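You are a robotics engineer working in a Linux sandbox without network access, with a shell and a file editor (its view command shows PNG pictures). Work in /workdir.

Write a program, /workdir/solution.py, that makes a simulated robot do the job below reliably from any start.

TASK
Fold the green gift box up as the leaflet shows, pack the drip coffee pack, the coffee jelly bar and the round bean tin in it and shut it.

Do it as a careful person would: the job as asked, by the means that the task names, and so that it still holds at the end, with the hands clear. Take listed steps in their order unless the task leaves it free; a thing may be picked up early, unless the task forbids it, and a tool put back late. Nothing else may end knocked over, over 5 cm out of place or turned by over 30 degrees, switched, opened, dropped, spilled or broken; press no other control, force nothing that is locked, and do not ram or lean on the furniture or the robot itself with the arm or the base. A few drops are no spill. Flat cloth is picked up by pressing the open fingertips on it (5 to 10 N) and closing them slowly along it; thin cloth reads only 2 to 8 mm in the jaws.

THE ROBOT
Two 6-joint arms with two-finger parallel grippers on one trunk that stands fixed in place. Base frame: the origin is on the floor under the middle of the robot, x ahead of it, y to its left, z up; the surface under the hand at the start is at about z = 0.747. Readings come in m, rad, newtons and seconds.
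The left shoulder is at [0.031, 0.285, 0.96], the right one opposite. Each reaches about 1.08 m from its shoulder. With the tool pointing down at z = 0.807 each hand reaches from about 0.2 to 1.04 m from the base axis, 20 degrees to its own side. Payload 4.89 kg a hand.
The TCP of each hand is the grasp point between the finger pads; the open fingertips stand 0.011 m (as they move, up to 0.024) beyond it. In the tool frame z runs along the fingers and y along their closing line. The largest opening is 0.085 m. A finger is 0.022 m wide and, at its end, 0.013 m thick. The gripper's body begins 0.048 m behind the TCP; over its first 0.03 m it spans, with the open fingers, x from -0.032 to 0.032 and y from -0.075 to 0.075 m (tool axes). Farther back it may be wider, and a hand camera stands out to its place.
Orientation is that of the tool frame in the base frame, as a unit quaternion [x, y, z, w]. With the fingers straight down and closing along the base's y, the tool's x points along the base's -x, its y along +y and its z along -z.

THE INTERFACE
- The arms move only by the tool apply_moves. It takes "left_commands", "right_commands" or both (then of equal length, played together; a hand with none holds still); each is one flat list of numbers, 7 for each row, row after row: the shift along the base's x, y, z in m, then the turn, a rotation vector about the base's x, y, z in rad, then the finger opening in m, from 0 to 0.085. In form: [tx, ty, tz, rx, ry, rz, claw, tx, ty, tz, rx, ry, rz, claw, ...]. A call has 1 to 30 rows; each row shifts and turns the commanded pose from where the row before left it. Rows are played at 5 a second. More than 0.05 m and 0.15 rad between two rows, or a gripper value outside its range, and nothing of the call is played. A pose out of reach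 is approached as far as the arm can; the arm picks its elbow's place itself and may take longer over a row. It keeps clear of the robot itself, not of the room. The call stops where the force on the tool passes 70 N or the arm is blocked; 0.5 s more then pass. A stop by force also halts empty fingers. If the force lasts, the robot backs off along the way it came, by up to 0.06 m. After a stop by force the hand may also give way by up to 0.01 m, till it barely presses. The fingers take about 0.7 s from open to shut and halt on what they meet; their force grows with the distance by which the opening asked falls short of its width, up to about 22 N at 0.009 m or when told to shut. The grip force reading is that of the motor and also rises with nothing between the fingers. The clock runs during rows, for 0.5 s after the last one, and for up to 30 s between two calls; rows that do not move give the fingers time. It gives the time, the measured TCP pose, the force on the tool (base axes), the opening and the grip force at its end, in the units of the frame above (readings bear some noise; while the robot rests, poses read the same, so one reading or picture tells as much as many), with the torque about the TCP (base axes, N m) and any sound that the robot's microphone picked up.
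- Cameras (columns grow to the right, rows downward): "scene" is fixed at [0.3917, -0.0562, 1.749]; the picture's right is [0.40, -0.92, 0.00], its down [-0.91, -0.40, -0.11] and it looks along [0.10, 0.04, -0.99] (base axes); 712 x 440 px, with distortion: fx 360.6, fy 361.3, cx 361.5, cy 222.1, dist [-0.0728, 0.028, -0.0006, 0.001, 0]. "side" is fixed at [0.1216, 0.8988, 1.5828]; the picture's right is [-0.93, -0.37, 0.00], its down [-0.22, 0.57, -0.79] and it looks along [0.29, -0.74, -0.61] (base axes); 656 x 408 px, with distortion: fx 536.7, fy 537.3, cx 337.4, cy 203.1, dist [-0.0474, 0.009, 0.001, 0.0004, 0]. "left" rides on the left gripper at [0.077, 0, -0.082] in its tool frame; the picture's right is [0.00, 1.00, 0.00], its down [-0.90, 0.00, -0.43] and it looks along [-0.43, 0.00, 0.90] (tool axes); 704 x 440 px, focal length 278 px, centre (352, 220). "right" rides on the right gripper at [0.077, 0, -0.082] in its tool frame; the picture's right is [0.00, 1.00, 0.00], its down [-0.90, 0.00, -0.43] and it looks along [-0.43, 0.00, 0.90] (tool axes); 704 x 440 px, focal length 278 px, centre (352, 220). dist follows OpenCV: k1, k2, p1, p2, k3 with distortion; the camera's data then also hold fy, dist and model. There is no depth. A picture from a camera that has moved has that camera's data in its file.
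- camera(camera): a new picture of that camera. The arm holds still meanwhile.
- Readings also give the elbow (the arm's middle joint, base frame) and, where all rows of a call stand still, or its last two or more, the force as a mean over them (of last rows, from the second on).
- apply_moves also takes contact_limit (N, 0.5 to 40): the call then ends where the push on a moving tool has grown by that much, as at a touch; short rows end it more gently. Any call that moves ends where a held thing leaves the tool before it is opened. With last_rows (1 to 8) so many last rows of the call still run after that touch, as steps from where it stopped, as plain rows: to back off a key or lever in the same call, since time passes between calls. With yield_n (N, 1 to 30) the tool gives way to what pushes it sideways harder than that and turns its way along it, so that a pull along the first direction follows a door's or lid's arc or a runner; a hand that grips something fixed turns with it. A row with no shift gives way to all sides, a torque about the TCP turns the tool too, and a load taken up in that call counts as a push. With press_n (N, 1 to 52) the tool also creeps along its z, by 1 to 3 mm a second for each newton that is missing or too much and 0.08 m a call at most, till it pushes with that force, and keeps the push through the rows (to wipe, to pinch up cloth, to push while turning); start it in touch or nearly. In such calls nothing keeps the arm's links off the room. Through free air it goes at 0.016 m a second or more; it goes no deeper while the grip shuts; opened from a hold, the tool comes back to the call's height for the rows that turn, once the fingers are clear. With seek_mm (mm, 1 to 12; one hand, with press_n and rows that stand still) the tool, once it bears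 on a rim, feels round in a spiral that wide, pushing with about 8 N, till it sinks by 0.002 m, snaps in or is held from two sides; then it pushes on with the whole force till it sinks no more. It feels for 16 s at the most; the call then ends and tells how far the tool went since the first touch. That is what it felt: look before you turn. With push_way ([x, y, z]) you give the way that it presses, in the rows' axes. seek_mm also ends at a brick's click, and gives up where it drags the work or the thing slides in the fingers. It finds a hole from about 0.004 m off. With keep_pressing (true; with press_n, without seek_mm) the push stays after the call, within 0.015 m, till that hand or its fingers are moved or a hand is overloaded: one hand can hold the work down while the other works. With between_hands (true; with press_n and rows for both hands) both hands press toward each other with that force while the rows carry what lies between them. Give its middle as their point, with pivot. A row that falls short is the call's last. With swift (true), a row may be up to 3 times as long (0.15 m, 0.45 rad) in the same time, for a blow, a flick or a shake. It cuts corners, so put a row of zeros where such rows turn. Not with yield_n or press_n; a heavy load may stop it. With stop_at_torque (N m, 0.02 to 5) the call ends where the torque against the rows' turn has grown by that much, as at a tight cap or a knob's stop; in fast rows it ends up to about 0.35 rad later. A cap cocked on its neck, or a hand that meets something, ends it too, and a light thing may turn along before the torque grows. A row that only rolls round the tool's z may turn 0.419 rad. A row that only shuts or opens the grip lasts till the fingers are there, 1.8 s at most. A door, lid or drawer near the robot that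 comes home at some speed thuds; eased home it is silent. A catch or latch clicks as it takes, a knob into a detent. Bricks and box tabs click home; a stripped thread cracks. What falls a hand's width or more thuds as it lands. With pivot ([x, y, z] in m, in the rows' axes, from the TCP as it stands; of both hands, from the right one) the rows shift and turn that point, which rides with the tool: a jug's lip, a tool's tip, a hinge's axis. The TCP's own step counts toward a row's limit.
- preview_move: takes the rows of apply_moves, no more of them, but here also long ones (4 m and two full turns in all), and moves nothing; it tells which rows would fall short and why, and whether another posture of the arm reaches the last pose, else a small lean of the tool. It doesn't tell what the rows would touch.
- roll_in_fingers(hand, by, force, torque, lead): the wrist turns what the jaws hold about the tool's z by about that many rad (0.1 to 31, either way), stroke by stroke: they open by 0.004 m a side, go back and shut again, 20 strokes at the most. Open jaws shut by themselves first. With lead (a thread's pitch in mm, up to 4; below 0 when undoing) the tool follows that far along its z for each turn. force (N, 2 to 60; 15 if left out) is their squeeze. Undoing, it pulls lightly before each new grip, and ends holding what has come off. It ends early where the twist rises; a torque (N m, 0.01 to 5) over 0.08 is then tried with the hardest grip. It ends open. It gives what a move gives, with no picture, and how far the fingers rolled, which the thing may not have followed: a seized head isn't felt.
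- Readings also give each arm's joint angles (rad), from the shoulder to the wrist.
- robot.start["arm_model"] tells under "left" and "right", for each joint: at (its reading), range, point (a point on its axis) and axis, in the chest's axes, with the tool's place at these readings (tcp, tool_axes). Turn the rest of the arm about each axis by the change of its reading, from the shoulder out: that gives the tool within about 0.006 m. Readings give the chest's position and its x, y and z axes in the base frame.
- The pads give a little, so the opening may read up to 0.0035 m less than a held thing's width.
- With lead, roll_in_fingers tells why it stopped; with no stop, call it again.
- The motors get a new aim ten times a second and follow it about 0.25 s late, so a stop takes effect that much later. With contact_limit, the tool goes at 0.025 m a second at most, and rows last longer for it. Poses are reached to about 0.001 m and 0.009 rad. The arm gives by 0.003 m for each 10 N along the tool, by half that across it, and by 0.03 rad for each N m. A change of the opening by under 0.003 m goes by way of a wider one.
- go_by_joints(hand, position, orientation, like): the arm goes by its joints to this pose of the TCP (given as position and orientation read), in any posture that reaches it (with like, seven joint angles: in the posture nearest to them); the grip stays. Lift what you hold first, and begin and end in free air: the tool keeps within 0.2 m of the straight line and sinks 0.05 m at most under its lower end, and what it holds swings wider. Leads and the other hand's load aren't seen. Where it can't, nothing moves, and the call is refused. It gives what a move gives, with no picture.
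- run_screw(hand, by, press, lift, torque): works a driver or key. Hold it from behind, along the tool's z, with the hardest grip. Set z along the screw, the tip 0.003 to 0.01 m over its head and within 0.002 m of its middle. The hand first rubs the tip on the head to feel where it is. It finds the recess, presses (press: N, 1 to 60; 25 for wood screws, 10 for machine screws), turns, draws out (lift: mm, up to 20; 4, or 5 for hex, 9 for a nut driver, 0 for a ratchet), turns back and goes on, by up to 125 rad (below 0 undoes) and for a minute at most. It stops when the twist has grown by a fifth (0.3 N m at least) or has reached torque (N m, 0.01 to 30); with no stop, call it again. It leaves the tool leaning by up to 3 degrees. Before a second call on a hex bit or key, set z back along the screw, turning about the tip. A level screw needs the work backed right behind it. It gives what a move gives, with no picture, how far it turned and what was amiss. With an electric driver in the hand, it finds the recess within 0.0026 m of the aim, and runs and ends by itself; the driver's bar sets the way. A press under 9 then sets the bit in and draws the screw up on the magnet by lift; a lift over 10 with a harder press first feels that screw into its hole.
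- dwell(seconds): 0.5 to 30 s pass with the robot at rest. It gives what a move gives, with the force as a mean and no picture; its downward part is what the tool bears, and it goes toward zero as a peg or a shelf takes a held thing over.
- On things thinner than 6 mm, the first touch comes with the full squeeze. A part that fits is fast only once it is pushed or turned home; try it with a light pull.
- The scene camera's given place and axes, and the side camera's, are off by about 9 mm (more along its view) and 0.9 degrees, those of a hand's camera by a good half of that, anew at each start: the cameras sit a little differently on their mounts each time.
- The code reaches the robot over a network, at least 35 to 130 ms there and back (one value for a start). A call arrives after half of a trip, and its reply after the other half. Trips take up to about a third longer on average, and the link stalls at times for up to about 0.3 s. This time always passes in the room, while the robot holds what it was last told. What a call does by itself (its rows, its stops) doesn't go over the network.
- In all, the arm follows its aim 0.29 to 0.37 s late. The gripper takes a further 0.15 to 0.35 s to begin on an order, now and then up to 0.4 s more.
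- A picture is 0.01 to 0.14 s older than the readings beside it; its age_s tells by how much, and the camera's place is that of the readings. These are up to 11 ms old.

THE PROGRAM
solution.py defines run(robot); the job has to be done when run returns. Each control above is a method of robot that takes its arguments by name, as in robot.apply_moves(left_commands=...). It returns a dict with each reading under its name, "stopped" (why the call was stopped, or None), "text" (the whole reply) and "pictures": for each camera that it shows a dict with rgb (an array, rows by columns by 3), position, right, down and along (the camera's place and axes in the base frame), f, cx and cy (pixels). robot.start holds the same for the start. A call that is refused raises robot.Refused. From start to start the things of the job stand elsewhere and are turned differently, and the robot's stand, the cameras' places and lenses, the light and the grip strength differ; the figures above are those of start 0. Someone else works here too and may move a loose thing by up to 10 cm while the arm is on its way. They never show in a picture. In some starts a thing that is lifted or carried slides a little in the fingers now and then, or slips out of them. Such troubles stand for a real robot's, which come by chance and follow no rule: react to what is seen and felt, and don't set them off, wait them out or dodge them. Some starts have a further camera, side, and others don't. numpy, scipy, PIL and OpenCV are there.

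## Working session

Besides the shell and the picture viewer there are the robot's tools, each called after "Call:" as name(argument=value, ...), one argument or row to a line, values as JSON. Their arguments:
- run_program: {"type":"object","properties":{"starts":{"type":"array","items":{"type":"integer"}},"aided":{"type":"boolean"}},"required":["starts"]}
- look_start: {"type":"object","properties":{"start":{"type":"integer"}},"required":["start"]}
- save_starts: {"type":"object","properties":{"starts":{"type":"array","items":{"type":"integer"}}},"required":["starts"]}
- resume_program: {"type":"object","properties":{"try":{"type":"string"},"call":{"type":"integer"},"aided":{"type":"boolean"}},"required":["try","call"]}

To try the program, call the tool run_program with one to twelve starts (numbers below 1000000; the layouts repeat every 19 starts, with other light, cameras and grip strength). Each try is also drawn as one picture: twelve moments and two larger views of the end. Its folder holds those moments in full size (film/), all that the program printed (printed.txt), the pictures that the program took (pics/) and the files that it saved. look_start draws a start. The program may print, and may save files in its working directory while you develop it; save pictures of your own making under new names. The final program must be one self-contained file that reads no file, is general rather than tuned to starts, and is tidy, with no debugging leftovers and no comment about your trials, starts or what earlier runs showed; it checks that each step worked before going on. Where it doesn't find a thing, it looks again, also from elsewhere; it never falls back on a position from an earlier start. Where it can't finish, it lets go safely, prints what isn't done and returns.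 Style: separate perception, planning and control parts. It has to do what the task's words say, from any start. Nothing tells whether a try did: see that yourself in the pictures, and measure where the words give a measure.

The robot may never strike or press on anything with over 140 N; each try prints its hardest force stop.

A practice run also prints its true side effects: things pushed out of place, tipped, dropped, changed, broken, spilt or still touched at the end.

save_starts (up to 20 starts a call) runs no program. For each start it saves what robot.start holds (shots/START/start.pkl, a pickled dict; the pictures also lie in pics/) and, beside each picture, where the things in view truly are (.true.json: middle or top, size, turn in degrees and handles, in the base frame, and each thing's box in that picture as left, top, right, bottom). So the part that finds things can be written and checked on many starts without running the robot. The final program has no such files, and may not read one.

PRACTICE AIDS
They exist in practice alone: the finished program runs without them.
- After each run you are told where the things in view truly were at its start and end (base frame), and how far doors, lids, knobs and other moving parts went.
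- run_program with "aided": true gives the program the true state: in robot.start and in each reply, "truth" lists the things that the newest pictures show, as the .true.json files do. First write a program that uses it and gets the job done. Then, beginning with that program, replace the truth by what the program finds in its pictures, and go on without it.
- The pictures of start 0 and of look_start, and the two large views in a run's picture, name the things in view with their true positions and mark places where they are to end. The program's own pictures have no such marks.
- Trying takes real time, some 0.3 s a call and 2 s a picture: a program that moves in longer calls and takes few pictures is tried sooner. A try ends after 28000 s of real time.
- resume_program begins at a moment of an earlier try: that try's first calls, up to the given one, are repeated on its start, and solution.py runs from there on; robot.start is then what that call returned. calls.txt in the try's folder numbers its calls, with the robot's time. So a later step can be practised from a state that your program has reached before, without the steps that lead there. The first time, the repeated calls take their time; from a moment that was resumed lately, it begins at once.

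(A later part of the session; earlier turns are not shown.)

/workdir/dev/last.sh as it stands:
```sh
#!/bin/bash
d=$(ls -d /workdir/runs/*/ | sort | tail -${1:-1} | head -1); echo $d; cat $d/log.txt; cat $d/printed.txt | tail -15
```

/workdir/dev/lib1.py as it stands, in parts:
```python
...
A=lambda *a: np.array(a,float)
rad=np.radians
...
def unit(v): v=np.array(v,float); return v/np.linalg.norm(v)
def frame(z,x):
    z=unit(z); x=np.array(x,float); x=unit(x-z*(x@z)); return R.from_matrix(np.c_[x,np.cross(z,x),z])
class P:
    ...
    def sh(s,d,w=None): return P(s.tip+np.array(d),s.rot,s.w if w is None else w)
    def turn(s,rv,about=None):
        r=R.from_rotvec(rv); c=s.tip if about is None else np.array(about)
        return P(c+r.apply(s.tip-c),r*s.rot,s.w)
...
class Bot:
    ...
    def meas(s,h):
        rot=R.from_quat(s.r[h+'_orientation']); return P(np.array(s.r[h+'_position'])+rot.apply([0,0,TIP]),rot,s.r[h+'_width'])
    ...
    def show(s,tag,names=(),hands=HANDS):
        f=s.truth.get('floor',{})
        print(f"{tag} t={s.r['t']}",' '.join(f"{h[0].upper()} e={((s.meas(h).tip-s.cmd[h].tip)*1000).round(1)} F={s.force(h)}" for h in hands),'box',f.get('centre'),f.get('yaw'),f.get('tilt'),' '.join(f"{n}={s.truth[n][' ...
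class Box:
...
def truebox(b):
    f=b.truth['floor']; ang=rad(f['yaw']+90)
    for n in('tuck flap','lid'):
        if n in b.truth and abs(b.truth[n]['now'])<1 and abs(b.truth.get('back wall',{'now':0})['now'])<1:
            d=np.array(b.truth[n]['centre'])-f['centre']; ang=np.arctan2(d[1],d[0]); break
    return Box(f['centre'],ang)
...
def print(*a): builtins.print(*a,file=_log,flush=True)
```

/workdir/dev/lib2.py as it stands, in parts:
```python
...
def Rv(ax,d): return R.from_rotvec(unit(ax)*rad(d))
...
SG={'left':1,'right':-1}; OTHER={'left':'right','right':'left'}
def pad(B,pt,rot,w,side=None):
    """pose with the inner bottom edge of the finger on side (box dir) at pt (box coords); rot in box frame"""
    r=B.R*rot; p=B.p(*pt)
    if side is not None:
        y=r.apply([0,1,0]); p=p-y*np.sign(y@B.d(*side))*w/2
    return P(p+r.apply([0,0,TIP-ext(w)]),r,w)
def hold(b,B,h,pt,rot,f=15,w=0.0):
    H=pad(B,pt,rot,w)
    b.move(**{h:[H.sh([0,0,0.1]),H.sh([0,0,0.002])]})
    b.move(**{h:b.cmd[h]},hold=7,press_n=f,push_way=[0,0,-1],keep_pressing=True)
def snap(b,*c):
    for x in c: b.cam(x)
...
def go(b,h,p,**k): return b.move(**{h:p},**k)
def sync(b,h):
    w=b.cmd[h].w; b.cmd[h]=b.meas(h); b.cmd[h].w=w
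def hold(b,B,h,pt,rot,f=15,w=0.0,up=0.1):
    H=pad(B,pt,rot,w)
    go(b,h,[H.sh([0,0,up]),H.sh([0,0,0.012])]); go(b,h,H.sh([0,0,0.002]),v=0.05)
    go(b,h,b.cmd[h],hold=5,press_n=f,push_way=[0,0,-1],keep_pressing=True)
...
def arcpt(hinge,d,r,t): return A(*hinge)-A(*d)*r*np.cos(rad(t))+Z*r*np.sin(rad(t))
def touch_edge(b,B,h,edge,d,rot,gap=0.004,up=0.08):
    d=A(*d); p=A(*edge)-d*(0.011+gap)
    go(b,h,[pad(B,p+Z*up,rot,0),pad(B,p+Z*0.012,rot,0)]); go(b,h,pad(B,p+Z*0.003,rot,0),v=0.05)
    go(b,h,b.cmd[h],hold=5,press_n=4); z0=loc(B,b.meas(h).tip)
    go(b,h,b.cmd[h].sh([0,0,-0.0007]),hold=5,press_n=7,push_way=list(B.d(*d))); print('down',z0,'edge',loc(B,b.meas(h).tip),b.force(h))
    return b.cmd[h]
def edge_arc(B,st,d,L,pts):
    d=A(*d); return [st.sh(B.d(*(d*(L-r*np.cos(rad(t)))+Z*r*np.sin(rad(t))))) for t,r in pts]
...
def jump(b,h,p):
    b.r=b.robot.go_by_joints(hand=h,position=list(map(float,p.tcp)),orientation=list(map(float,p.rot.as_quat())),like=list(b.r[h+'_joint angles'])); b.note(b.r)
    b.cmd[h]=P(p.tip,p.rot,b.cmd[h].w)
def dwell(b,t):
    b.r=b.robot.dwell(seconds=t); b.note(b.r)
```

```bash
cd /workdir && cat > solution.py <<'EOF'
exec(open('/workdir/dev/lib2.py').read())
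N=['front wall','back wall']
def run(robot):
    b=Bot(robot); snap(b,'scene'); B=truebox(b)
    h='left'; o='right'; s=1; v0=0.035
    base=Rv(U,-s*30)*frame((0,0,-1),(0,-s,0))
    def flip(psi,w=0.0,r0=0.03):
        rr=Rv(V,psi-90)
        return pad(B,A(-0.056,v0,0.00075)+rr.apply([0,0,r0-0.00075]),rr*base,w)
    go(b,h,[flip(68,0.05,0.09),flip(68,0.05,0.03)]); a=68
    for t,rel in ((0.5,75),(0.5,95),(8,95),(30,95),(90,95)):
        go(b,h,flip(a),hold=3)
        go(b,h,[flip(x) for x in (90,105,120,136)],v=0.1)
        while t>0: dwell(b,min(t,30)); t-=30
        b.show('max',N,[h])
        go(b,h,[flip(x) for x in (120,105,rel)],v=0.1)
        go(b,h,[flip(rel,0.06)]*4+[flip(80,0.06)],hold=3); b.show('free',N,[h]); dwell(b,10); b.show('free+10',N,[h]); a=80
    for i in range(3): dwell(b,30); b.show('later',N,[h])
EOF
```

```text
(no output)
```

Call:
resume_program(
  try="runs/017_start15",
  call=41,
  aided=true,
)

```text
start 15: the program ran to its end; ended at 379 s after 37 calls; force stops 0; side effects: none; picture: runs/019_start15/film.png
truly, at the start (base frame, m): green gift box middle [0.583, 0.046, 0.748], turned -78.0 degrees; drip coffee pack middle [0.548, 0.461, 0.758], turned -125.0 degrees; green gift box inside top [0.587, 0.047, 0.749], turned -78.0 degrees; coffee jelly bar middle [0.465, 0.262, 0.757], turned -102.0 degrees; round bean tin middle [0.531, -0.242, 0.758], turned 24.0 degrees; green gift box right front ear middle [0.521, -0.082, 0.748], turned to -0.0 degrees (shut 90.0, open 0.0); green gift box right outer wall middle [0.608, -0.074, 0.748], turned to -0.0 degrees (shut 90.0, open 0.0); green gift box right wall top middle [0.615, -0.108, 0.748], turned to 0.0 degrees (shut 90.0, open 0.0); green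 gift box right inner wall middle [0.622, -0.141, 0.748], turned to 0.0 degrees (shut 90.0, open 0.0); green gift box front wall middle [0.497, 0.028, 0.748], turned to 0.0 degrees (shut 90.0, open 0.0); green gift box right back ear middle [0.691, -0.047, 0.748], turned to 0.0 degrees (shut 90.0, open 0.0); green gift box back wall middle [0.669, 0.064, 0.748], turned to -0.0 degrees (shut 90.0, open 0.0); green gift box left inner wall middle [0.544, 0.233, 0.748], turned to 0.0 degrees (shut 90.0, open 0.0); green gift box right lid wing middle [0.777, -0.023, 0.748], turned to 0.0 degrees (shut 90.0, open 0.0); green gift box left front ear middle [0.475, 0.14, 0.748], turned to -0.0 degrees (shut 90.0, open 0.0); green gift box left wall top middle [0.551, 0.2, 0.748], turned to 0.0 degrees (shut 90.0, open 0.0)
truly, at the end (base frame, m): green gift box middle [0.587, 0.043, 0.748], turned -78.0 degrees; drip coffee pack middle [0.548, 0.461, 0.758], turned -125.0 degrees; green gift box inside top [0.591, 0.044, 0.749], turned -78.0 degrees; coffee jelly bar middle [0.465, 0.262, 0.757], turned -102.0 degrees; round bean tin middle [0.531, -0.242, 0.758], turned 24.0 degrees; green gift box front wall middle [0.527, 0.031, 0.779], turned to 80.6 degrees (shut 90.0, open 0.0); green gift box left front ear middle [0.504, 0.141, 0.778], turned to -0.1 degrees (shut 90.0, open 0.0); green gift box left outer wall middle [0.561, 0.164, 0.748], turned to 0.1 degrees (shut 90.0, open 0.0); green gift box left wall top middle [0.554, 0.197, 0.748], turned to -0.0 degrees (shut 90.0, open 0.0); green gift box back wall middle [0.661, 0.059, 0.773], turned to 52.0 degrees (shut 90.0, open 0.0); green gift box left back ear middle [0.636, 0.17, 0.772], turned to 0.1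 degrees (shut 90.0, open 0.0); green gift box left inner wall middle [0.547, 0.23, 0.748], turned to -0.0 degrees (shut 90.0, open 0.0); green gift box right front ear middle [0.545, -0.081, 0.777], turned to -13.8 degrees (shut 90.0, open 0.0); green gift box right lid wing middle [0.736, -0.034, 0.842], turned to 0.2 degrees (shut 90.0, open 0.0); green gift box right outer wall middle [0.612, -0.077, 0.748], turned to -0.0 degrees (shut 90.0, open 0.0); green gift box lid middle [0.714, 0.07, 0.841], turned to -0.4 degrees (shut 90.0, open 0.0)
truly, parts that move: green gift box right front ear turns from 90 (shut) to 0 (open) degrees: -0 at the start, -14.7 to -0 on the way, -13.8 at the end; green gift box right outer wall turns from 90 (shut) to 0 (open) degrees: -0 at the start, -0.5 to 0.1 on the way, -0 at the end; green gift box right wall top turns from 90 (shut) to 0 (open) degrees: 0 at the start, 0 to 0 on the way, 0 at the end; green gift box right inner wall turns from 90 (shut) to 0 (open) degrees: 0 at the start, 0 to 0 on the way, 0 at the end; green gift box front wall turns from 90 (shut) to 0 (open) degrees: 0 at the start, 0 to 135.9 on the way, 80.6 at the end; green gift box right back ear turns from 90 (shut) to 0 (open) degrees: 0 at the start, 0 to 0.2 on the way, 0.2 at the end; green gift box back wall turns from 90 (shut) to 0 (open) degrees: -0 at the start, -0 to 52 on the way, 52 at the end; green gift box left inner wall turns from 90 (shut) to 0 (open) degrees: 0 at the start, 0 to 0 on the way, -0 at the end
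```

```bash
cd /workdir && dev/last.sh | cut -d' ' -f1,2,13-
```

```text
/workdir/runs/019_start15/
max t=65.1 -0.5] box [0.586, 0.048, 0.749] -78.0 0 front wall=135.6 back wall=50.3
free t=69.7 box [0.586, 0.047, 0.748] -78.0 0 front wall=74.0 back wall=50.5
free+10 t=80.2 [0.586, 0.047, 0.748] -78.0 0 front wall=74.0 back wall=50.5
max t=85.0 0. ] box [0.586, 0.047, 0.748] -78.0 0 front wall=135.8 back wall=50.5
free t=89.4 0.5 -0.2] box [0.586, 0.045, 0.748] -78.0 0 front wall=77.0 back wall=51.0
free+10 t=99.9 box [0.586, 0.045, 0.748] -78.0 0 front wall=77.0 back wall=51.0
max t=112.2 box [0.586, 0.046, 0.748] -78.0 0 front wall=135.7 back wall=50.8
free t=116.6   0.6] box [0.586, 0.045, 0.748] -78.0 0 front wall=80.4 back wall=51.1
free+10 t=127.1 -0.1] box [0.586, 0.045, 0.748] -78.0 0 front wall=80.4 back wall=51.1
max t=162.1 [0.587, 0.045, 0.748] -78.0 0 front wall=135.6 back wall=51.5
free t=166.4 0.2] box [0.586, 0.044, 0.748] -78.0 0 front wall=80.5 back wall=51.7
free+10 t=177.0 -0.3] box [0.586, 0.044, 0.748] -78.0 0 front wall=80.5 back wall=51.7
max t=272.4 [0.586, 0.044, 0.748] -78.0 0 front wall=135.8 back wall=52.0
free t=276.8  0.4] box [0.587, 0.043, 0.748] -78.0 0 front wall=80.6 back wall=52.0
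free+10 t=287.3 box [0.587, 0.043, 0.748] -78.0 0 front wall=80.6 back wall=52.0
later t=317.9 0.1] box [0.587, 0.043, 0.748] -78.0 0 front wall=80.6 back wall=52.0
later t=348.4 box [0.587, 0.043, 0.748] -78.0 0 front wall=80.6 back wall=52.0
later t=378.9 -0.2] box [0.587, 0.043, 0.748] -78.0 0 front wall=80.6 back wall=52.0
```

```bash
cd /workdir
cat > dev/steps.py <<'EOF'
exec(open('/workdir/dev/lib2.py').read())
def resync(b,h): sync(b,h); jump(b,h,b.cmd[h])
def release(b,h,up=0.03):
    go(b,h,b.cmd[h].sh([0,0,up])); resync(b,h)
def tb(b):
    snap(b,'scene'); f=b.truth['floor']; ang=rad(f['yaw']+90)
    for n1,n2 in(('left wall top','right wall top'),('left outer wall','right outer wall')):
        if n1 in b.truth and n2 in b.truth:
            d=np.array(b.truth[n1]['pivot'])-b.truth[n2]['pivot']; a=np.arctan2(-d[0],d[1])
            if abs(a-ang)<rad(0.7): ang=a; break
    return Box(f['centre'],ang)
def ang(b,n): return b.truth[n]['now']
def cycles(B,st,d,L,tops):
    p=[]
    for t in tops:
        p+=edge_arc(B,st,d,L,[(0,L)]+[(x,L-0.001*min(1,x/20)) for x in np.linspace(0,t,4)[1:]]+[(t,L-0.001)]*3+[(t,L+0.009),(t/2,L+0.009),(1.5,L+0.006),(0.3,L+0.002)])
    return p+edge_arc(B,st,d,L,[(0.3,L),(12,L-0.001),(24,L-0.002),(36,L-0.002),(48,L-0.003),(58,L-0.006)])
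def front(b):
    N=['front wall','back wall','lid']
    B=tb(b); h='left'; o='right'; s=1; v0=0.035
    go(b,h,pad(B,(-0.135,v0+0.1,0.2),D,0))
    hold(b,B,o,(0.035,v0-0.01,0.006),Rv(V,15)*Rv(U,30)*D,f=22)
    st=touch_edge(b,B,h,(-0.118,v0,0),U,D); L=0.062
    go(b,h,cycles(B,st,U,L,[22]),v=0.1); b.show('s2',N)
    go(b,h,edge_arc(B,st,U,L,[(70,0.048),(85,0.045),(100,0.045)]),v=0.08,hold=8); b.show('up',N)
    go(b,h,b.cmd[h].sh(B.d(-0.03,0,0.06))); resync(b,h); b.show('free',N)
    base=Rv(U,-s*30)*frame((0,0,-1),(0,-s,0))
    def flip(phi,psi,w=0.0,r0=0.03):
        f=rad(phi); r=0.112+0.002*min(1,phi/30)
        c=A(0.056-r*np.cos(f),v0,r*np.sin(f)+0.00075); rr=Rv(V,phi+psi-90)
        return pad(B,c+rr.apply([0,0,r0-0.00075]),rr*base,w)
    go(b,h,[flip(0,70,0.06,0.09),flip(0,70,0.06,0.03)])
    go(b,h,flip(0,70),hold=3); b.show('pinch',N); print(b.r['left_width'])
    go(b,h,flip(0,90))
    release(b,o)
    go(b,o,b.cmd[o].sh(B.d(0,-0.15,0.1)))
    hold(b,B,o,(0.215,-0.055,0.0095),Rv(V,12)*Rv(U,45)*frame((0,0,-1),V))
    go(b,h,[flip(p,max(90-p,0)) for p in (10,20,30,45,60,75,90,105,120,130,136)],v=0.15); dwell(b,9); snap(b,'scene'); b.show('flip',N+['right front ear','right outer wall'])
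    go(b,h,[flip(p,0) for p in (120,105,90)]); b.show('back',N)
    release(b,o); go(b,o,b.cmd[o].sh(B.d(0,-0.2,0.1)))
    go(b,h,[flip(p,90-p) for p in (75,60,45,30,15,0)],v=0.15); snap(b,'scene'); b.show('back',N)
    go(b,h,[flip(0,p) for p in (105,120,136.5)],v=0.1); dwell(b,9); b.show('over',N)
    go(b,h,[flip(0,p) for p in (120,105,90)],v=0.1)
    go(b,h,flip(0,90,0.05),hold=2)
    go(b,h,flip(0,90,0.05,0.14)); snap(b,'scene'); b.show('free',N)
def ear_path(B,s,e,th,top=130,z=0.02,r=0.034):
    """e=-1 front, +1 back; th wall angle"""
    t=rad(th); n=A(-e*np.sin(t),0,np.cos(t)); out=[]
    for om in (-18,0,22,45,67,90,110,top):
        w=rad(om); nrm=-n*np.cos(w)+V*s*np.sin(w)
        c=A(e*(0.056+z/np.tan(t)),s*0.0885,z); dirn=A(-e*np.sin(w),s*np.cos(w),0)
        m=unit(nrm*A(1,1,0)); dirn=np.cross(Z,m); dirn*=np.sign(dirn@A(-e*np.sin(w),s*np.cos(w),0))
        sup=0.011*abs(m[0])+0.0065*abs(m[1])+0.00075
        if om<0: out.append(pad(B,A(e*(0.056+0.062*np.cos(t)+0.022),s*(0.0885+r),z),D,0))
        else: out.append(pad(B,c+dirn*r+m*sup,D,0))
    return out
def ears(b,h):
    s=SG[h]; o=OTHER[h]; B=tb(b); N=['front wall','back wall',h+' front ear',h+' back ear',h+' lid wing']
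    go(b,h,pad(B,(-0.05,s*0.25,0.2),D,0))
    go(b,o,pad(B,(0,-s*0.1,0.18),Rv(U,s*35)*D,0))
    hold(b,B,o,(-0.005,-s*0.03,0.0055),Rv(V,-5)*Rv(U,s*35)*D)
    for e,nm in((-1,'front wall'),(1,'back wall')):
        p=ear_path(B,s,e,ang(b,nm)); k=len(p)
        p=[q.turn(B.d(*(U*-s*rad(l))),None) for q,l in zip(p,np.linspace(45 if e>0 else 15,15,k))]
        go(b,h,[p[0].sh(B.d(0,s*0.06,0.1)),p[0].sh(B.d(0,s*0.04,0.01)),p[0]])
        go(b,h,p[1:],v=0.1); dwell(b,5); snap(b,'scene'); b.show('ear',N)
        go(b,h,[p[-2],p[-3],p[-4].sh(B.d(0,s*0.01,0.01)),p[-4].sh(B.d(-e*0.02,s*0.06,0.08))]); b.show('free',N,[h])
def raise_side(b,h):
    s=SG[h]; B=tb(b); N=['front wall','back wall']+[h+x for x in(' front ear',' back ear',' outer wall',' wall top',' inner wall')]
    d=-V*s; rot=frame((0,0,-1),d); L=0.063
    st=touch_edge(b,B,h,(0,s*0.22,0),d,rot)
    go(b,h,cycles(B,st,d,L,[35]),v=0.1); b.show('s2',N,[h])
    def at(r,t,l):
        rr=Rv(U,-s*l)*rot; return pad(B,arcpt((0,s*0.0905,0),d,r,t)-rr.apply([0.011,0,0]),rr,0)
    go(b,h,[at(0.098,22,15),at(0.085,16,40),at(0.078,26,42),at(0.072,42,42)],v=0.1); b.show('mid',N,[h])
    go(b,h,[at(0.055,60,40),at(0.047,75,35),at(0.047,91,30)],v=0.1); dwell(b,5); snap(b,'scene'); b.show('up',N,[h])
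    go(b,h,[at(0.047,70,35),at(0.06,45,42),at(0.14,20,42)]); resync(b,h); b.show('free',N,[h])
def roll(b,h,w=0.03,u=-0.008):
    s=SG[h]; B=tb(b); N=['front wall','back wall']+[h+x for x in(' front ear',' back ear',' outer wall',' wall top',' inner wall')]
    def at(g,w=w,dv=0,dz=0):
        a=min((w-0.006)/2/np.cos(rad(g/2)),0.044); l=90-g/2
        return pad(B,A(u,s*(0.0915+dv),0.066-a+dz),Rv(U,-s*min(l,55))*D,w,V*s)
    go(b,h,[at(70,dv=0.1,dz=0.04),at(70,dv=0.07,dz=-0.01)])
    go(b,h,[at(70,dv=0.03,dz=-0.004),at(70)],v=0.08); snap(b,'scene'); b.show('g70',N,[h])
    go(b,h,[at(90),at(110)],v=0.08); b.show('g110',N,[h])
    go(b,h,[at(130),at(150)],v=0.08); snap(b,'scene'); b.show('g150',N,[h])
    G=pad(B,(u,s*0.0885,0.022),D,0.016)
    go(b,h,G,v=0.03,hold=2); b.show('near',N,[h]); print(b.r[h+'_width'])
    go(b,h,pad(B,(u,s*0.088,0.022),D,0),hold=4); snap(b,'scene',OTHER[h]); b.show('shut',N,[h]); print(b.r[h+'_width'])
EOF
cat > solution.py <<'EOF'
exec(open('/workdir/dev/steps.py').read())
def run(robot):
    b=Bot(robot)
    front(b); ears(b,'left'); release(b,'right',0.12); ears(b,'right'); raise_side(b,'right'); roll(b,'right')
    h='right'; go(b,h,b.cmd[h].sh([0,0,0],0.04),hold=3); go(b,h,b.cmd[h].sh([0,-0.02,0.15])); snap(b,'scene',h)
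    b.show('end',['front wall','back wall']+[h+x for x in(' front ear',' back ear',' outer wall',' wall top',' inner wall')])
EOF
```

```text
(no output)
```

Call:
run_program(
  starts=[15],
  aided=true,
)

```text
start 15: the program crashed; ended at 101 s after 50 calls; force stops 0; side effects: trap leaflet was pushed out of place; gift is still touched; picture: runs/020_start15/film.png
truly, at the start (base frame, m): green gift box middle [0.583, 0.046, 0.748], turned -78.0 degrees; drip coffee pack middle [0.548, 0.461, 0.758], turned -125.0 degrees; green gift box inside top [0.587, 0.047, 0.749], turned -78.0 degrees; coffee jelly bar middle [0.465, 0.262, 0.757], turned -102.0 degrees; round bean tin middle [0.531, -0.242, 0.758], turned 24.0 degrees; green gift box right front ear middle [0.521, -0.082, 0.748], turned to -0.0 degrees (shut 90.0, open 0.0); green gift box right outer wall middle [0.608, -0.074, 0.748], turned to -0.0 degrees (shut 90.0, open 0.0); green gift box right wall top middle [0.615, -0.108, 0.748], turned to 0.0 degrees (shut 90.0, open 0.0); green gift box right inner wall middle [0.622, -0.141, 0.748], turned to 0.0 degrees (shut 90.0, open 0.0); green gift box front wall middle [0.497, 0.028, 0.748], turned to 0.0 degrees (shut 90.0, open 0.0); green gift box right back ear middle [0.691, -0.047, 0.748], turned to 0.0 degrees (shut 90.0, open 0.0); green gift box back wall middle [0.669, 0.064, 0.748], turned to -0.0 degrees (shut 90.0, open 0.0); green gift box left inner wall middle [0.544, 0.233, 0.748], turned to 0.0 degrees (shut 90.0, open 0.0); green gift box right lid wing middle [0.777, -0.023, 0.748], turned to 0.0 degrees (shut 90.0, open 0.0); green gift box left front ear middle [0.475, 0.14, 0.748], turned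 to -0.0 degrees (shut 90.0, open 0.0); green gift box left wall top middle [0.551, 0.2, 0.748], turned to 0.0 degrees (shut 90.0, open 0.0)
truly, at the end (base frame, m): green gift box middle [0.587, 0.047, 0.748], turned -79.0 degrees; drip coffee pack middle [0.548, 0.461, 0.758], turned -125.0 degrees; green gift box inside top [0.591, 0.048, 0.749], turned -79.0 degrees; coffee jelly bar middle [0.465, 0.262, 0.757], turned -102.0 degrees; round bean tin middle [0.531, -0.242, 0.758], turned 24.0 degrees; green gift box right outer wall middle [0.611, -0.074, 0.748], turned to 0.0 degrees (shut 90.0, open 0.0); green gift box front wall middle [0.501, 0.03, 0.749], turned to 2.0 degrees (shut 90.0, open 0.0); green gift box back wall middle [0.673, 0.064, 0.748], turned to 0.0 degrees (shut 90.0, open 0.0); green gift box right front ear middle [0.524, -0.081, 0.749], turned to 0.0 degrees (shut 90.0, open 0.0); green gift box right wall top middle [0.618, -0.108, 0.748], turned to -0.0 degrees (shut 90.0, open 0.0); green gift box right back ear middle [0.694, -0.047, 0.748], turned to 0.1 degrees (shut 90.0, open 0.0); green gift box right inner wall middle [0.624, -0.141, 0.748], turned to 0.0 degrees (shut 90.0, open 0.0); green gift box left outer wall middle [0.563, 0.167, 0.748], turned to 0.1 degrees (shut 90.0, open 0.0); green gift box left front ear middle [0.48, 0.141, 0.749], turned to -0.0 degrees (shut 90.0, open 0.0); green gift box left back ear middle [0.649, 0.175, 0.748], turned to 0.3 degrees (shut 90.0, open 0.0); green gift box lid middle [0.758, 0.081, 0.748], turned to -0.0 degrees (shut 90.0, open 0.0)
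truly, parts that move: green gift box right front ear turns from 90 (shut) to 0 (open) degrees: -0 at the start, -0 to -0 on the way, 0 at the end; green gift box right outer wall turns from 90 (shut) to 0 (open) degrees: -0 at the start, -0 to -0 on the way, 0 at the end; green gift box right wall top turns from 90 (shut) to 0 (open) degrees: 0 at the start, 0 to 0 on the way, -0 at the end; green gift box right inner wall turns from 90 (shut) to 0 (open) degrees: 0 at the start, 0 to 0 on the way, 0 at the end; green gift box front wall turns from 90 (shut) to 0 (open) degrees: 0 at the start, 0 to 2 on the way, 2 at the end; green gift box right back ear turns from 90 (shut) to 0 (open) degrees: 0 at the start, 0 to 0.1 on the way, 0.1 at the end; green gift box back wall turns from 90 (shut) to 0 (open) degrees: -0 at the start, -0 to 0.2 on the way, 0 at the end; green gift box left inner wall turns from 90 (shut) to 0 (open) degrees: 0 at the start, 0 to 0 on the way, -0 at the end
<string>:51: RuntimeWarning: divide by zero encountered in scalar divide
<string>:8: RuntimeWarning: invalid value encountered in divide
<string>:67: RuntimeWarning: invalid value encountered in matmul
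<string>:18: RuntimeWarning: invalid value encountered in subtract
Traceback (most recent call last):
  File "solution.py", line 4, in run
    front(b); ears(b,'left'); release(b,'right',0.12); ears(b,'right'); raise_side(b,'right'); roll(b,'right')
              ~~~~^^^^^^^^^^
  File "<string>", line 66, in ears
  File "<string>", line 21, in go
  File "<string>", line 38, in move
ValueError: cannot convert float NaN to integer
```

```bash
cd /workdir && dev/last.sh
```

```text
/workdir/runs/020_start15/
down [-0.1332  0.0355  0.0001] edge [-0.1307  0.0356  0.    ] [-4.7 -2.9  4.9]
s2 t=17.9 L e=[ 2.7  1.  -1.8] F=[0.5 0.3 0.1] R e=[1.6 0.6 0.2] F=[-2.9 -0.5 22.1] box [0.586, 0.047, 0.748] -79.0 0 front wall=1.9 back wall=0.2 lid=-0.2
up t=20.7 L e=[ 2.3  0.3 -1.9] F=[-0.1  0.4 -0.7] R e=[1.6 0.6 0.2] F=[-3.4  0.  21.8] box [0.586, 0.047, 0.748] -79.0 0 front wall=1.9 back wall=0.2 lid=-0.2
free t=22.7 L e=[-0.5 -0.3  0.4] F=[ 0.5  0.  -0.9] R e=[1.6 0.6 0.2] F=[-2.3  0.3 22. ] box [0.586, 0.047, 0.748] -79.0 0 front wall=1.9 back wall=0.2 lid=-0.2
pinch t=27.7 L e=[-0.5  0.   1. ] F=[0.5 0.  0.1] R e=[1.6 0.6 0.2] F=[-2.6 -0.1 21.7] box [0.586, 0.047, 0.748] -79.0 0 front wall=1.9 back wall=0.2 lid=-0.2
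0.0
flip t=51.7 L e=[-0.9  0.6 -0.3] F=[0.  0.3 0.7] R e=[0.4 0.  0. ] F=[-3.8  0.1 13.7] box [0.587, 0.047, 0.748] -79.0 0 front wall=1.9 back wall=-0.0 lid=-0.0 right front ear=0.0 right outer wall=0.0
back t=53.8 L e=[-0.1  0.1 -0.1] F=[ 0.4  0.2 -0.5] R e=[ 0.5  0.  -0. ] F=[-1.6  0.3 15.8] box [0.587, 0.047, 0.748] -79.0 0 front wall=1.9 back wall=-0.0 lid=-0.0
back t=59.3 L e=[ 0.9 -0.  -0.5] F=[ 0.2  0.8 -0.5] R e=[-0.2 -1.   0.5] F=[-0.9 -0.2  0.3] box [0.587, 0.047, 0.748] -79.0 0 front wall=1.9 back wall=-0.0 lid=0.0
over t=71.1 L e=[ 0.2  0.3 -0.7] F=[-0.3  1.9 -0.5] R e=[-0.3 -1.   0.7] F=[-0.8  0.2 -0.2] box [0.587, 0.047, 0.748] -79.0 0 front wall=1.9 back wall=-0.0 lid=0.0
free t=75.7 L e=[ 0.   1.1 -0.8] F=[-0.4 -0.7  0.7] R e=[-0.3 -0.9  0.7] F=[-0.3  0.4  1. ] box [0.587, 0.047, 0.748] -79.0 0 front wall=1.9 back wall=-0.0 lid=0.0
ear t=99.0 L e=[224.8  71.1  -0.4] F=[-0.8 -0.4  1.5] R e=[0.2 0.  0. ] F=[-2.3 -0.9 14.4] box [0.587, 0.047, 0.748] -79.0 0 front wall=2.0 back wall=0.0 left front ear=-0.0 left back ear=0.3 left lid wing=0.0
   >> left hand out of reach, approached as far as the arm can: row 3 (row 3: the arm would meet the robot's body; short by 0.013 m and 0.0 rad)
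free t=100.4 L e=[0. 0. 0.] F=[ 0.  -0.6  0.7] box [0.587, 0.047, 0.748] -79.0 0 front wall=2.0 back wall=0.0 left front ear=-0.0 left back ear=0.3 left lid wing=0.0
   >> left hand out of reach, approached as far as the arm can: row 1 (row 1: the arm would meet the robot's body; short by 0.034 m and 0.035 rad)
<string>:8: RuntimeWarning: invalid value encountered in divide
<string>:67: RuntimeWarning: invalid value encountered in matmul
<string>:18: RuntimeWarning: invalid value encountered in subtract
Traceback (most recent call last):
  File "solution.py", line 4, in run
    front(b); ears(b,'left'); release(b,'right',0.12); ears(b,'right'); raise_side(b,'right'); roll(b,'right')
              ~~~~^^^^^^^^^^
  File "<string>", line 66, in ears
  File "<string>", line 21, in go
  File "<string>", line 38, in move
ValueError: cannot convert float NaN to integer
```

```bash
cd /workdir
cat > solution.py <<'EOF'
exec(open('/workdir/dev/steps.py').read())
def lift(b,B,h,edge,d,L,N,dz,top,ff,f=8):
    d=A(*d); rot=frame((0,0,-1),d if B.d(*d)[0]<0.5 else -d)
    st=touch_edge(b,B,h,edge,d,rot); p0=loc(B,b.meas(h).tip)
    arc=[st.sh(B.d(*(d*ff*(L-np.sqrt(L*L-z*z))+Z*z))) for z in np.arange(dz,top+1e-6,dz)]
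    go(b,h,arc,hold=3,press_n=f,push_way=list(B.d(*d))); b.show('lift',N,[h]); print(loc(B,b.meas(h).tip)-p0,b.r['text'].split('chest axes')[1][60:])
    go(b,h,b.cmd[h],hold=8,press_n=f,push_way=list(B.d(*d))); b.show('hold',N,[h]); print(loc(B,b.meas(h).tip)-p0)
    go(b,h,b.cmd[h].sh(B.d(*(-d*0.04+Z*0.02)))); resync(b,h); b.show('free',N,[h])
def run(robot):
    b=Bot(robot); B=tb(b); Br=B
    go(b,'left',pad(B,(-0.135,0.135,0.2),D,0))
    hold(b,B,'right',(0.035,0.025,0.006),Rv(V,15)*Rv(U,30)*D,f=22)
    lift(b,B,'left',(-0.118,0.025,0),U,0.062,['front wall'],0.003,0.042,1)
    go(b,'left',[pad(B,(-0.135,0.25,0.12),D,0),pad(B,(0,0.25,0.12),D,0)]); B=tb(b)
    lift(b,B,'left',(0.025,0.22,0),-V,0.063,['left outer wall','left wall top','left inner wall'],0.003,0.045,0)
    release(b,'right',0.1); go(b,'right',pad(B,(0,-0.25,0.12),D,0)); B=tb(b)
    go(b,'left',pad(B,(0,0.1,0.2),D,0)); hold(b,B,'left',(0,0.02,0.006),Rv(U,-30)*D,f=22)
    lift(b,B,'right',(0,-0.22,0),V,0.063,['right outer wall','right wall top','right inner wall'],0.005,0.045,1.3)
EOF
```

```text
(no output)
```

Call:
run_program(
  starts=[15],
  aided=true,
)

```text
start 15: the program ran to its end; ended at 70 s after 39 calls; force stops 0; side effects: gift is still touched; picture: runs/021_start15/film.png
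truly, at the start (base frame, m): green gift box middle [0.583, 0.046, 0.748], turned -78.0 degrees; drip coffee pack middle [0.548, 0.461, 0.758], turned -125.0 degrees; green gift box inside top [0.587, 0.047, 0.749], turned -78.0 degrees; coffee jelly bar middle [0.465, 0.262, 0.757], turned -102.0 degrees; round bean tin middle [0.531, -0.242, 0.758], turned 24.0 degrees; green gift box right front ear middle [0.521, -0.082, 0.748], turned to -0.0 degrees (shut 90.0, open 0.0); green gift box right outer wall middle [0.608, -0.074, 0.748], turned to -0.0 degrees (shut 90.0, open 0.0); green gift box right wall top middle [0.615, -0.108, 0.748], turned to 0.0 degrees (shut 90.0, open 0.0); green gift box right inner wall middle [0.622, -0.141, 0.748], turned to 0.0 degrees (shut 90.0, open 0.0); green gift box front wall middle [0.497, 0.028, 0.748], turned to 0.0 degrees (shut 90.0, open 0.0); green gift box right back ear middle [0.691, -0.047, 0.748], turned to 0.0 degrees (shut 90.0, open 0.0); green gift box back wall middle [0.669, 0.064, 0.748], turned to -0.0 degrees (shut 90.0, open 0.0); green gift box left inner wall middle [0.544, 0.233, 0.748], turned to 0.0 degrees (shut 90.0, open 0.0); green gift box right lid wing middle [0.777, -0.023, 0.748], turned to 0.0 degrees (shut 90.0, open 0.0); green gift box left front ear middle [0.475, 0.14, 0.748], turned to -0.0 degrees (shut 90.0, open 0.0); green gift box left wall top middle [0.551, 0.2, 0.748], turned to 0.0 degrees (shut 90.0, open 0.0)
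truly, at the end (base frame, m): green gift box middle [0.585, 0.046, 0.748], turned -78.0 degrees; drip coffee pack middle [0.548, 0.461, 0.758], turned -125.0 degrees; green gift box inside top [0.589, 0.047, 0.749], turned -78.0 degrees; coffee jelly bar middle [0.465, 0.262, 0.757], turned -102.0 degrees; round bean tin middle [0.531, -0.242, 0.758], turned 24.0 degrees; green gift box left outer wall middle [0.56, 0.167, 0.748], turned to 0.3 degrees (shut 90.0, open 0.0); green gift box front wall middle [0.499, 0.029, 0.752], turned to 6.7 degrees (shut 90.0, open 0.0); green gift box back wall middle [0.671, 0.064, 0.748], turned to 0.0 degrees (shut 90.0, open 0.0); green gift box right inner wall middle [0.623, -0.14, 0.754], turned to 12.1 degrees (shut 90.0, open 0.0); green gift box left front ear middle [0.478, 0.14, 0.752], turned to -0.0 degrees (shut 90.0, open 0.0); green gift box left back ear middle [0.647, 0.175, 0.748], turned to 0.0 degrees (shut 90.0, open 0.0); green gift box left wall top middle [0.553, 0.201, 0.748], turned to -0.3 degrees (shut 90.0, open 0.0); green gift box right wall top middle [0.616, -0.108, 0.748], turned to -0.7 degrees (shut 90.0, open 0.0); green gift box right outer wall middle [0.61, -0.074, 0.748], turned to 0.1 degrees (shut 90.0, open 0.0); green gift box left inner wall middle [0.546, 0.234, 0.748], turned to -0.3 degrees (shut 90.0, open 0.0); green gift box right front ear middle [0.523, -0.082, 0.752], turned to -0.0 degrees (shut 90.0, open 0.0)
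truly, parts that move: green gift box right front ear turns from 90 (shut) to 0 (open) degrees: -0 at the start, -0 to -0 on the way, -0 at the end; green gift box right outer wall turns from 90 (shut) to 0 (open) degrees: -0 at the start, -0.1 to 0.1 on the way, 0.1 at the end; green gift box right wall top turns from 90 (shut) to 0 (open) degrees: 0 at the start, -0.7 to 14.8 on the way, -0.7 at the end; green gift box right inner wall turns from 90 (shut) to 0 (open) degrees: 0 at the start, 0 to 34.5 on the way, 12.1 at the end; green gift box front wall turns from 90 (shut) to 0 (open) degrees: 0 at the start, 0 to 6.7 on the way, 6.7 at the end; green gift box right back ear turns from 90 (shut) to 0 (open) degrees: 0 at the start, 0 to 0 on the way, 0 at the end; green gift box back wall turns from 90 (shut) to 0 (open) degrees: -0 at the start, -0 to -0 on the way, 0 at the end; green gift box left inner wall turns from 90 (shut) to 0 (open) degrees: 0 at the start, -0.3 to 0 on the way, -0.3 at the end
```

```bash
cd /workdir && dev/last.sh
```

```text
/workdir/runs/021_start15/
down [-0.1332  0.0257 -0.0001] edge [-0.1307  0.0257 -0.0002] [-6.8 -2.8  5. ]
lift t=17.8 L e=[0. 0. 0.] F=[-0.4 -0.1 -0.2] box [0.584, 0.047, 0.748] -78.0 0 front wall=6.6
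[0.0235 0.0007 0.0405] , 1.0]]
hold t=20.3 L e=[0. 0. 0.] F=[-0.2 -0.8 -0.1] box [0.584, 0.047, 0.748] -78.0 0 front wall=6.6
[0.0434 0.0002 0.0401]
free t=22.3 L e=[-0.2 -0.1 -0. ] F=[0.1 0.3 0.7] box [0.584, 0.047, 0.748] -78.0 0 front wall=6.6
down [0.0253 0.2361 0.    ] edge [ 0.0255  0.2347 -0.0001] [-0.7  6.6  4.6]
lift t=37.5 L e=[0. 0. 0.] F=[-0.5  0.4 -1. ] box [0.584, 0.047, 0.748] -78.0 0 left outer wall=0.4 left wall top=-0.4 left inner wall=-0.3
[-0.0007 -0.0134  0.0434] , 1.0]]
hold t=39.9 L e=[0. 0. 0.] F=[-0.3  0.6  0.4] box [0.584, 0.047, 0.748] -78.0 0 left outer wall=0.4 left wall top=-0.4 left inner wall=-0.3
[-0.0005 -0.0318  0.0431]
free t=41.9 L e=[-0.5 -0.2  0.2] F=[-0.4  0.  -0.2] box [0.584, 0.047, 0.748] -78.0 0 left outer wall=0.4 left wall top=-0.4 left inner wall=-0.3
down [ 0.     -0.2346 -0.0002] edge [ 0.0005 -0.2329 -0.0002] [ 0.8 -8.5  4.7]
lift t=65.2 R e=[0. 0. 0.] F=[-0.5 -3.2  2. ] box [0.585, 0.046, 0.748] -78.0 0 right outer wall=-0.0 right wall top=14.8 right inner wall=27.6
[-0.0005  0.016   0.044 ] , 1.0]]
hold t=67.7 R e=[0. 0. 0.] F=[-0.9 -7.   5.3] box [0.585, 0.046, 0.748] -78.0 0 right outer wall=-0.1 right wall top=10.4 right inner wall=34.5
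[-0.0007  0.0183  0.0451]
free t=69.6 R e=[-0.1  0.1  0.4] F=[-0.2  0.   0.3] box [0.585, 0.046, 0.748] -78.0 0 right outer wall=0.1 right wall top=-0.7 right inner wall=12.1
```

```bash
cd /workdir
python3 - <<'EOF'
s=open('dev/steps.py').read()
a=s.index('def cycles'); b=s.index('def front(b)')
s=s[:a]+'''def edge_lift(b,h,edge,d,L,rot,N,top=0.044,ff=1.4):
    for i in range(5):
        B=tb(b); a=sum(ang(b,n) for n in N); print('angle',a)
        if a>13: return B
        d=A(*d); st=touch_edge(b,B,h,edge,d,rot,up=0.05 if i else 0.1)
        arc=[st.sh(B.d(*(d*ff*(L-np.sqrt(L*L-z*z))+Z*z))) for z in np.arange(0.0055,top+1e-6,0.0055)]
        go(b,h,arc,hold=7,press_n=8,push_way=list(B.d(*d))); b.show('lift',N,[h])
        go(b,h,pad(B,A(*edge)-d*0.025+Z*0.05,rot,0)); resync(b,h)
    raise SystemExit('lift failed')
'''+s[b:]
a=s.index("    st=touch_edge(b,B,h,(-0.118"); b=s.index("    go(b,h,b.cmd[h].sh(B.d(-0.03,0,0.06)))")
s=s[:a]+'''    B=edge_lift(b,h,(-0.12,v0,0),U,0.062,D,N[:1])
    at=lambda r,t: pad(B,arcpt((-0.056,v0,0),U,r,t)-U*0.011,D,0)
    go(b,h,[at(0.072,4),at(0.064,4)]+[at(r,t) for r,t in((0.057,12),(0.057,25),(0.057,38),(0.055,52),(0.048,68),(0.045,85),(0.045,100))],v=0.1,hold=8); b.show('up',N)
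    assert ang(b,'front wall')>80
'''+s[b:]
a=s.index("    st=touch_edge(b,B,h,(0,s*0.22"); b=s.index("    def at(r,t,l):")
s=s[:a]+'''    B=edge_lift(b,h,(0,s*0.222,0),d,L,rot,N[-3:])
'''+s[b:]
s=s.replace("go(b,h,[at(0.098,22,15),at(0.085,16,40),at(0.078,26,42),at(0.072,42,42)],v=0.1)","go(b,h,[at(0.15,8,25),at(0.14,3.5,25),at(0.125,4,25),at(0.112,12,28),at(0.10,18,34),at(0.085,18,40),at(0.078,28,42),at(0.072,42,42)],v=0.1)")
s=s.replace("print(b.r['left_width'])\n    go(b,h,flip(0,90))","assert b.r['left_width']>0.0008\n    go(b,h,flip(0,90))")
open('dev/steps.py','w').write(s)
EOF
```

```text
(no output)
```

Call:
run_program(
  starts=[15],
  aided=true,
)

```text
start 15: the program ran to its end; ended at 71 s after 39 calls; force stops 0; side effects: gift is still touched; picture: runs/022_start15/film.png
truly, at the start (base frame, m): green gift box middle [0.583, 0.046, 0.748], turned -78.0 degrees; drip coffee pack middle [0.548, 0.461, 0.758], turned -125.0 degrees; green gift box inside top [0.587, 0.047, 0.749], turned -78.0 degrees; coffee jelly bar middle [0.465, 0.262, 0.757], turned -102.0 degrees; round bean tin middle [0.531, -0.242, 0.758], turned 24.0 degrees; green gift box right front ear middle [0.521, -0.082, 0.748], turned to -0.0 degrees (shut 90.0, open 0.0); green gift box right outer wall middle [0.608, -0.074, 0.748], turned to -0.0 degrees (shut 90.0, open 0.0); green gift box right wall top middle [0.615, -0.108, 0.748], turned to 0.0 degrees (shut 90.0, open 0.0); green gift box right inner wall middle [0.622, -0.141, 0.748], turned to 0.0 degrees (shut 90.0, open 0.0); green gift box front wall middle [0.497, 0.028, 0.748], turned to 0.0 degrees (shut 90.0, open 0.0); green gift box right back ear middle [0.691, -0.047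, 0.748], turned to 0.0 degrees (shut 90.0, open 0.0); green gift box back wall middle [0.669, 0.064, 0.748], turned to -0.0 degrees (shut 90.0, open 0.0); green gift box left inner wall middle [0.544, 0.233, 0.748], turned to 0.0 degrees (shut 90.0, open 0.0); green gift box right lid wing middle [0.777, -0.023, 0.748], turned to 0.0 degrees (shut 90.0, open 0.0); green gift box left front ear middle [0.475, 0.14, 0.748], turned to -0.0 degrees (shut 90.0, open 0.0); green gift box left wall top middle [0.551, 0.2, 0.748], turned to 0.0 degrees (shut 90.0, open 0.0)
truly, at the end (base frame, m): green gift box middle [0.585, 0.047, 0.748], turned -79.0 degrees; drip coffee pack middle [0.548, 0.461, 0.758], turned -125.0 degrees; green gift box inside top [0.589, 0.047, 0.749], turned -79.0 degrees; coffee jelly bar middle [0.465, 0.262, 0.757], turned -102.0 degrees; round bean tin middle [0.531, -0.242, 0.758], turned 24.0 degrees; green gift box left outer wall middle [0.56, 0.167, 0.748], turned to 0.5 degrees (shut 90.0, open 0.0); green gift box back wall middle [0.671, 0.064, 0.748], turned to 0.0 degrees (shut 90.0, open 0.0); green gift box front wall middle [0.499, 0.029, 0.751], turned to 5.1 degrees (shut 90.0, open 0.0); green gift box right inner wall middle [0.623, -0.14, 0.755], turned to 11.2 degrees (shut 90.0, open 0.0); green gift box left back ear middle [0.647, 0.175, 0.748], turned to 0.0 degrees (shut 90.0, open 0.0); green gift box left front ear middle [0.478, 0.14, 0.751], turned to -0.0 degrees (shut 90.0, open 0.0); green gift box left wall top middle [0.554, 0.201, 0.749], turned to -0.5 degrees (shut 90.0, open 0.0); green gift box right wall top middle [0.616, -0.108, 0.748], turned to 0.8 degrees (shut 90.0, open 0.0); green gift box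 right outer wall middle [0.609, -0.074, 0.748], turned to 0.1 degrees (shut 90.0, open 0.0); green gift box left inner wall middle [0.547, 0.234, 0.748], turned to -0.5 degrees (shut 90.0, open 0.0); green gift box right back ear middle [0.692, -0.047, 0.748], turned to 0.0 degrees (shut 90.0, open 0.0)
truly, parts that move: green gift box right front ear turns from 90 (shut) to 0 (open) degrees: -0 at the start, -0 to -0 on the way, -0 at the end; green gift box right outer wall turns from 90 (shut) to 0 (open) degrees: -0 at the start, -0.1 to 0.1 on the way, 0.1 at the end; green gift box right wall top turns from 90 (shut) to 0 (open) degrees: 0 at the start, 0 to 15 on the way, 0.8 at the end; green gift box right inner wall turns from 90 (shut) to 0 (open) degrees: 0 at the start, 0 to 32.3 on the way, 11.2 at the end; green gift box front wall turns from 90 (shut) to 0 (open) degrees: 0 at the start, 0 to 5.1 on the way, 5.1 at the end; green gift box right back ear turns from 90 (shut) to 0 (open) degrees: 0 at the start, 0 to 0 on the way, 0 at the end; green gift box back wall turns from 90 (shut) to 0 (open) degrees: -0 at the start, -0 to -0 on the way, 0 at the end; green gift box left inner wall turns from 90 (shut) to 0 (open) degrees: 0 at the start, -0.6 to 0 on the way, -0.5 at the end
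```

```bash
cd /workdir && dev/last.sh
```

```text
/workdir/runs/022_start15/
down [-0.1333  0.0258 -0.0001] edge [-0.1308  0.0257 -0.0002] [-6.6 -2.8  5.1]
lift t=17.9 L e=[0. 0. 0.] F=[ 1.1 -0.1 -0.7] box [0.585, 0.047, 0.748] -78.0 0 front wall=5.1
[0.0249 0.0003 0.0393] , 1.0]]
hold t=20.3 L e=[0. 0. 0.] F=[-0.2 -0.8 -0.1] box [0.585, 0.047, 0.748] -78.0 0 front wall=5.1
[0.0455 0.0003 0.0404]
free t=22.3 L e=[-0.2 -0.   0.2] F=[0.1 0.3 0.7] box [0.585, 0.047, 0.748] -78.0 0 front wall=5.1
down [ 0.0255  0.2351 -0.0001] edge [ 0.0256  0.2347 -0.0001] [-2.6  5.7  5.3]
lift t=37.5 L e=[0. 0. 0.] F=[-0.3  0.  -0.2] box [0.585, 0.047, 0.748] -78.0 0 left outer wall=0.6 left wall top=-0.6 left inner wall=-0.6
[-0.     -0.0123  0.0431] , 1.0]]
hold t=40.0 L e=[0. 0. 0.] F=[ 0.8 -0.4  0.4] box [0.585, 0.047, 0.748] -78.0 0 left outer wall=0.6 left wall top=-0.6 left inner wall=-0.6
[ 0.0001 -0.0308  0.0426]
free t=42.8 L e=[0. 0. 0.] F=[-0.2  0.5 -0.4] box [0.585, 0.047, 0.748] -78.0 0 left outer wall=0.6 left wall top=-0.6 left inner wall=-0.6
down [-0.0002 -0.2353 -0.0001] edge [ 0.0004 -0.2333 -0.0001] [-0.7 -6.5  3.9]
lift t=66.3 R e=[0. 0. 0.] F=[-0.1 -4.5  2.8] box [0.585, 0.047, 0.748] -79.0 0 right outer wall=-0.0 right wall top=15.0 right inner wall=27.3
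[-0.0008  0.0161  0.0437] , 1.0]]
hold t=68.8 R e=[0. 0. 0.] F=[-0.5 -7.1  5. ] box [0.585, 0.047, 0.748] -79.0 0 right outer wall=-0.1 right wall top=12.7 right inner wall=32.3
[-0.0007  0.0182  0.0454]
free t=70.8 R e=[-0.3 -0.   0.4] F=[-0.3 -0.2 -0.1] box [0.585, 0.047, 0.748] -79.0 0 right outer wall=0.1 right wall top=0.8 right inner wall=11.2
```

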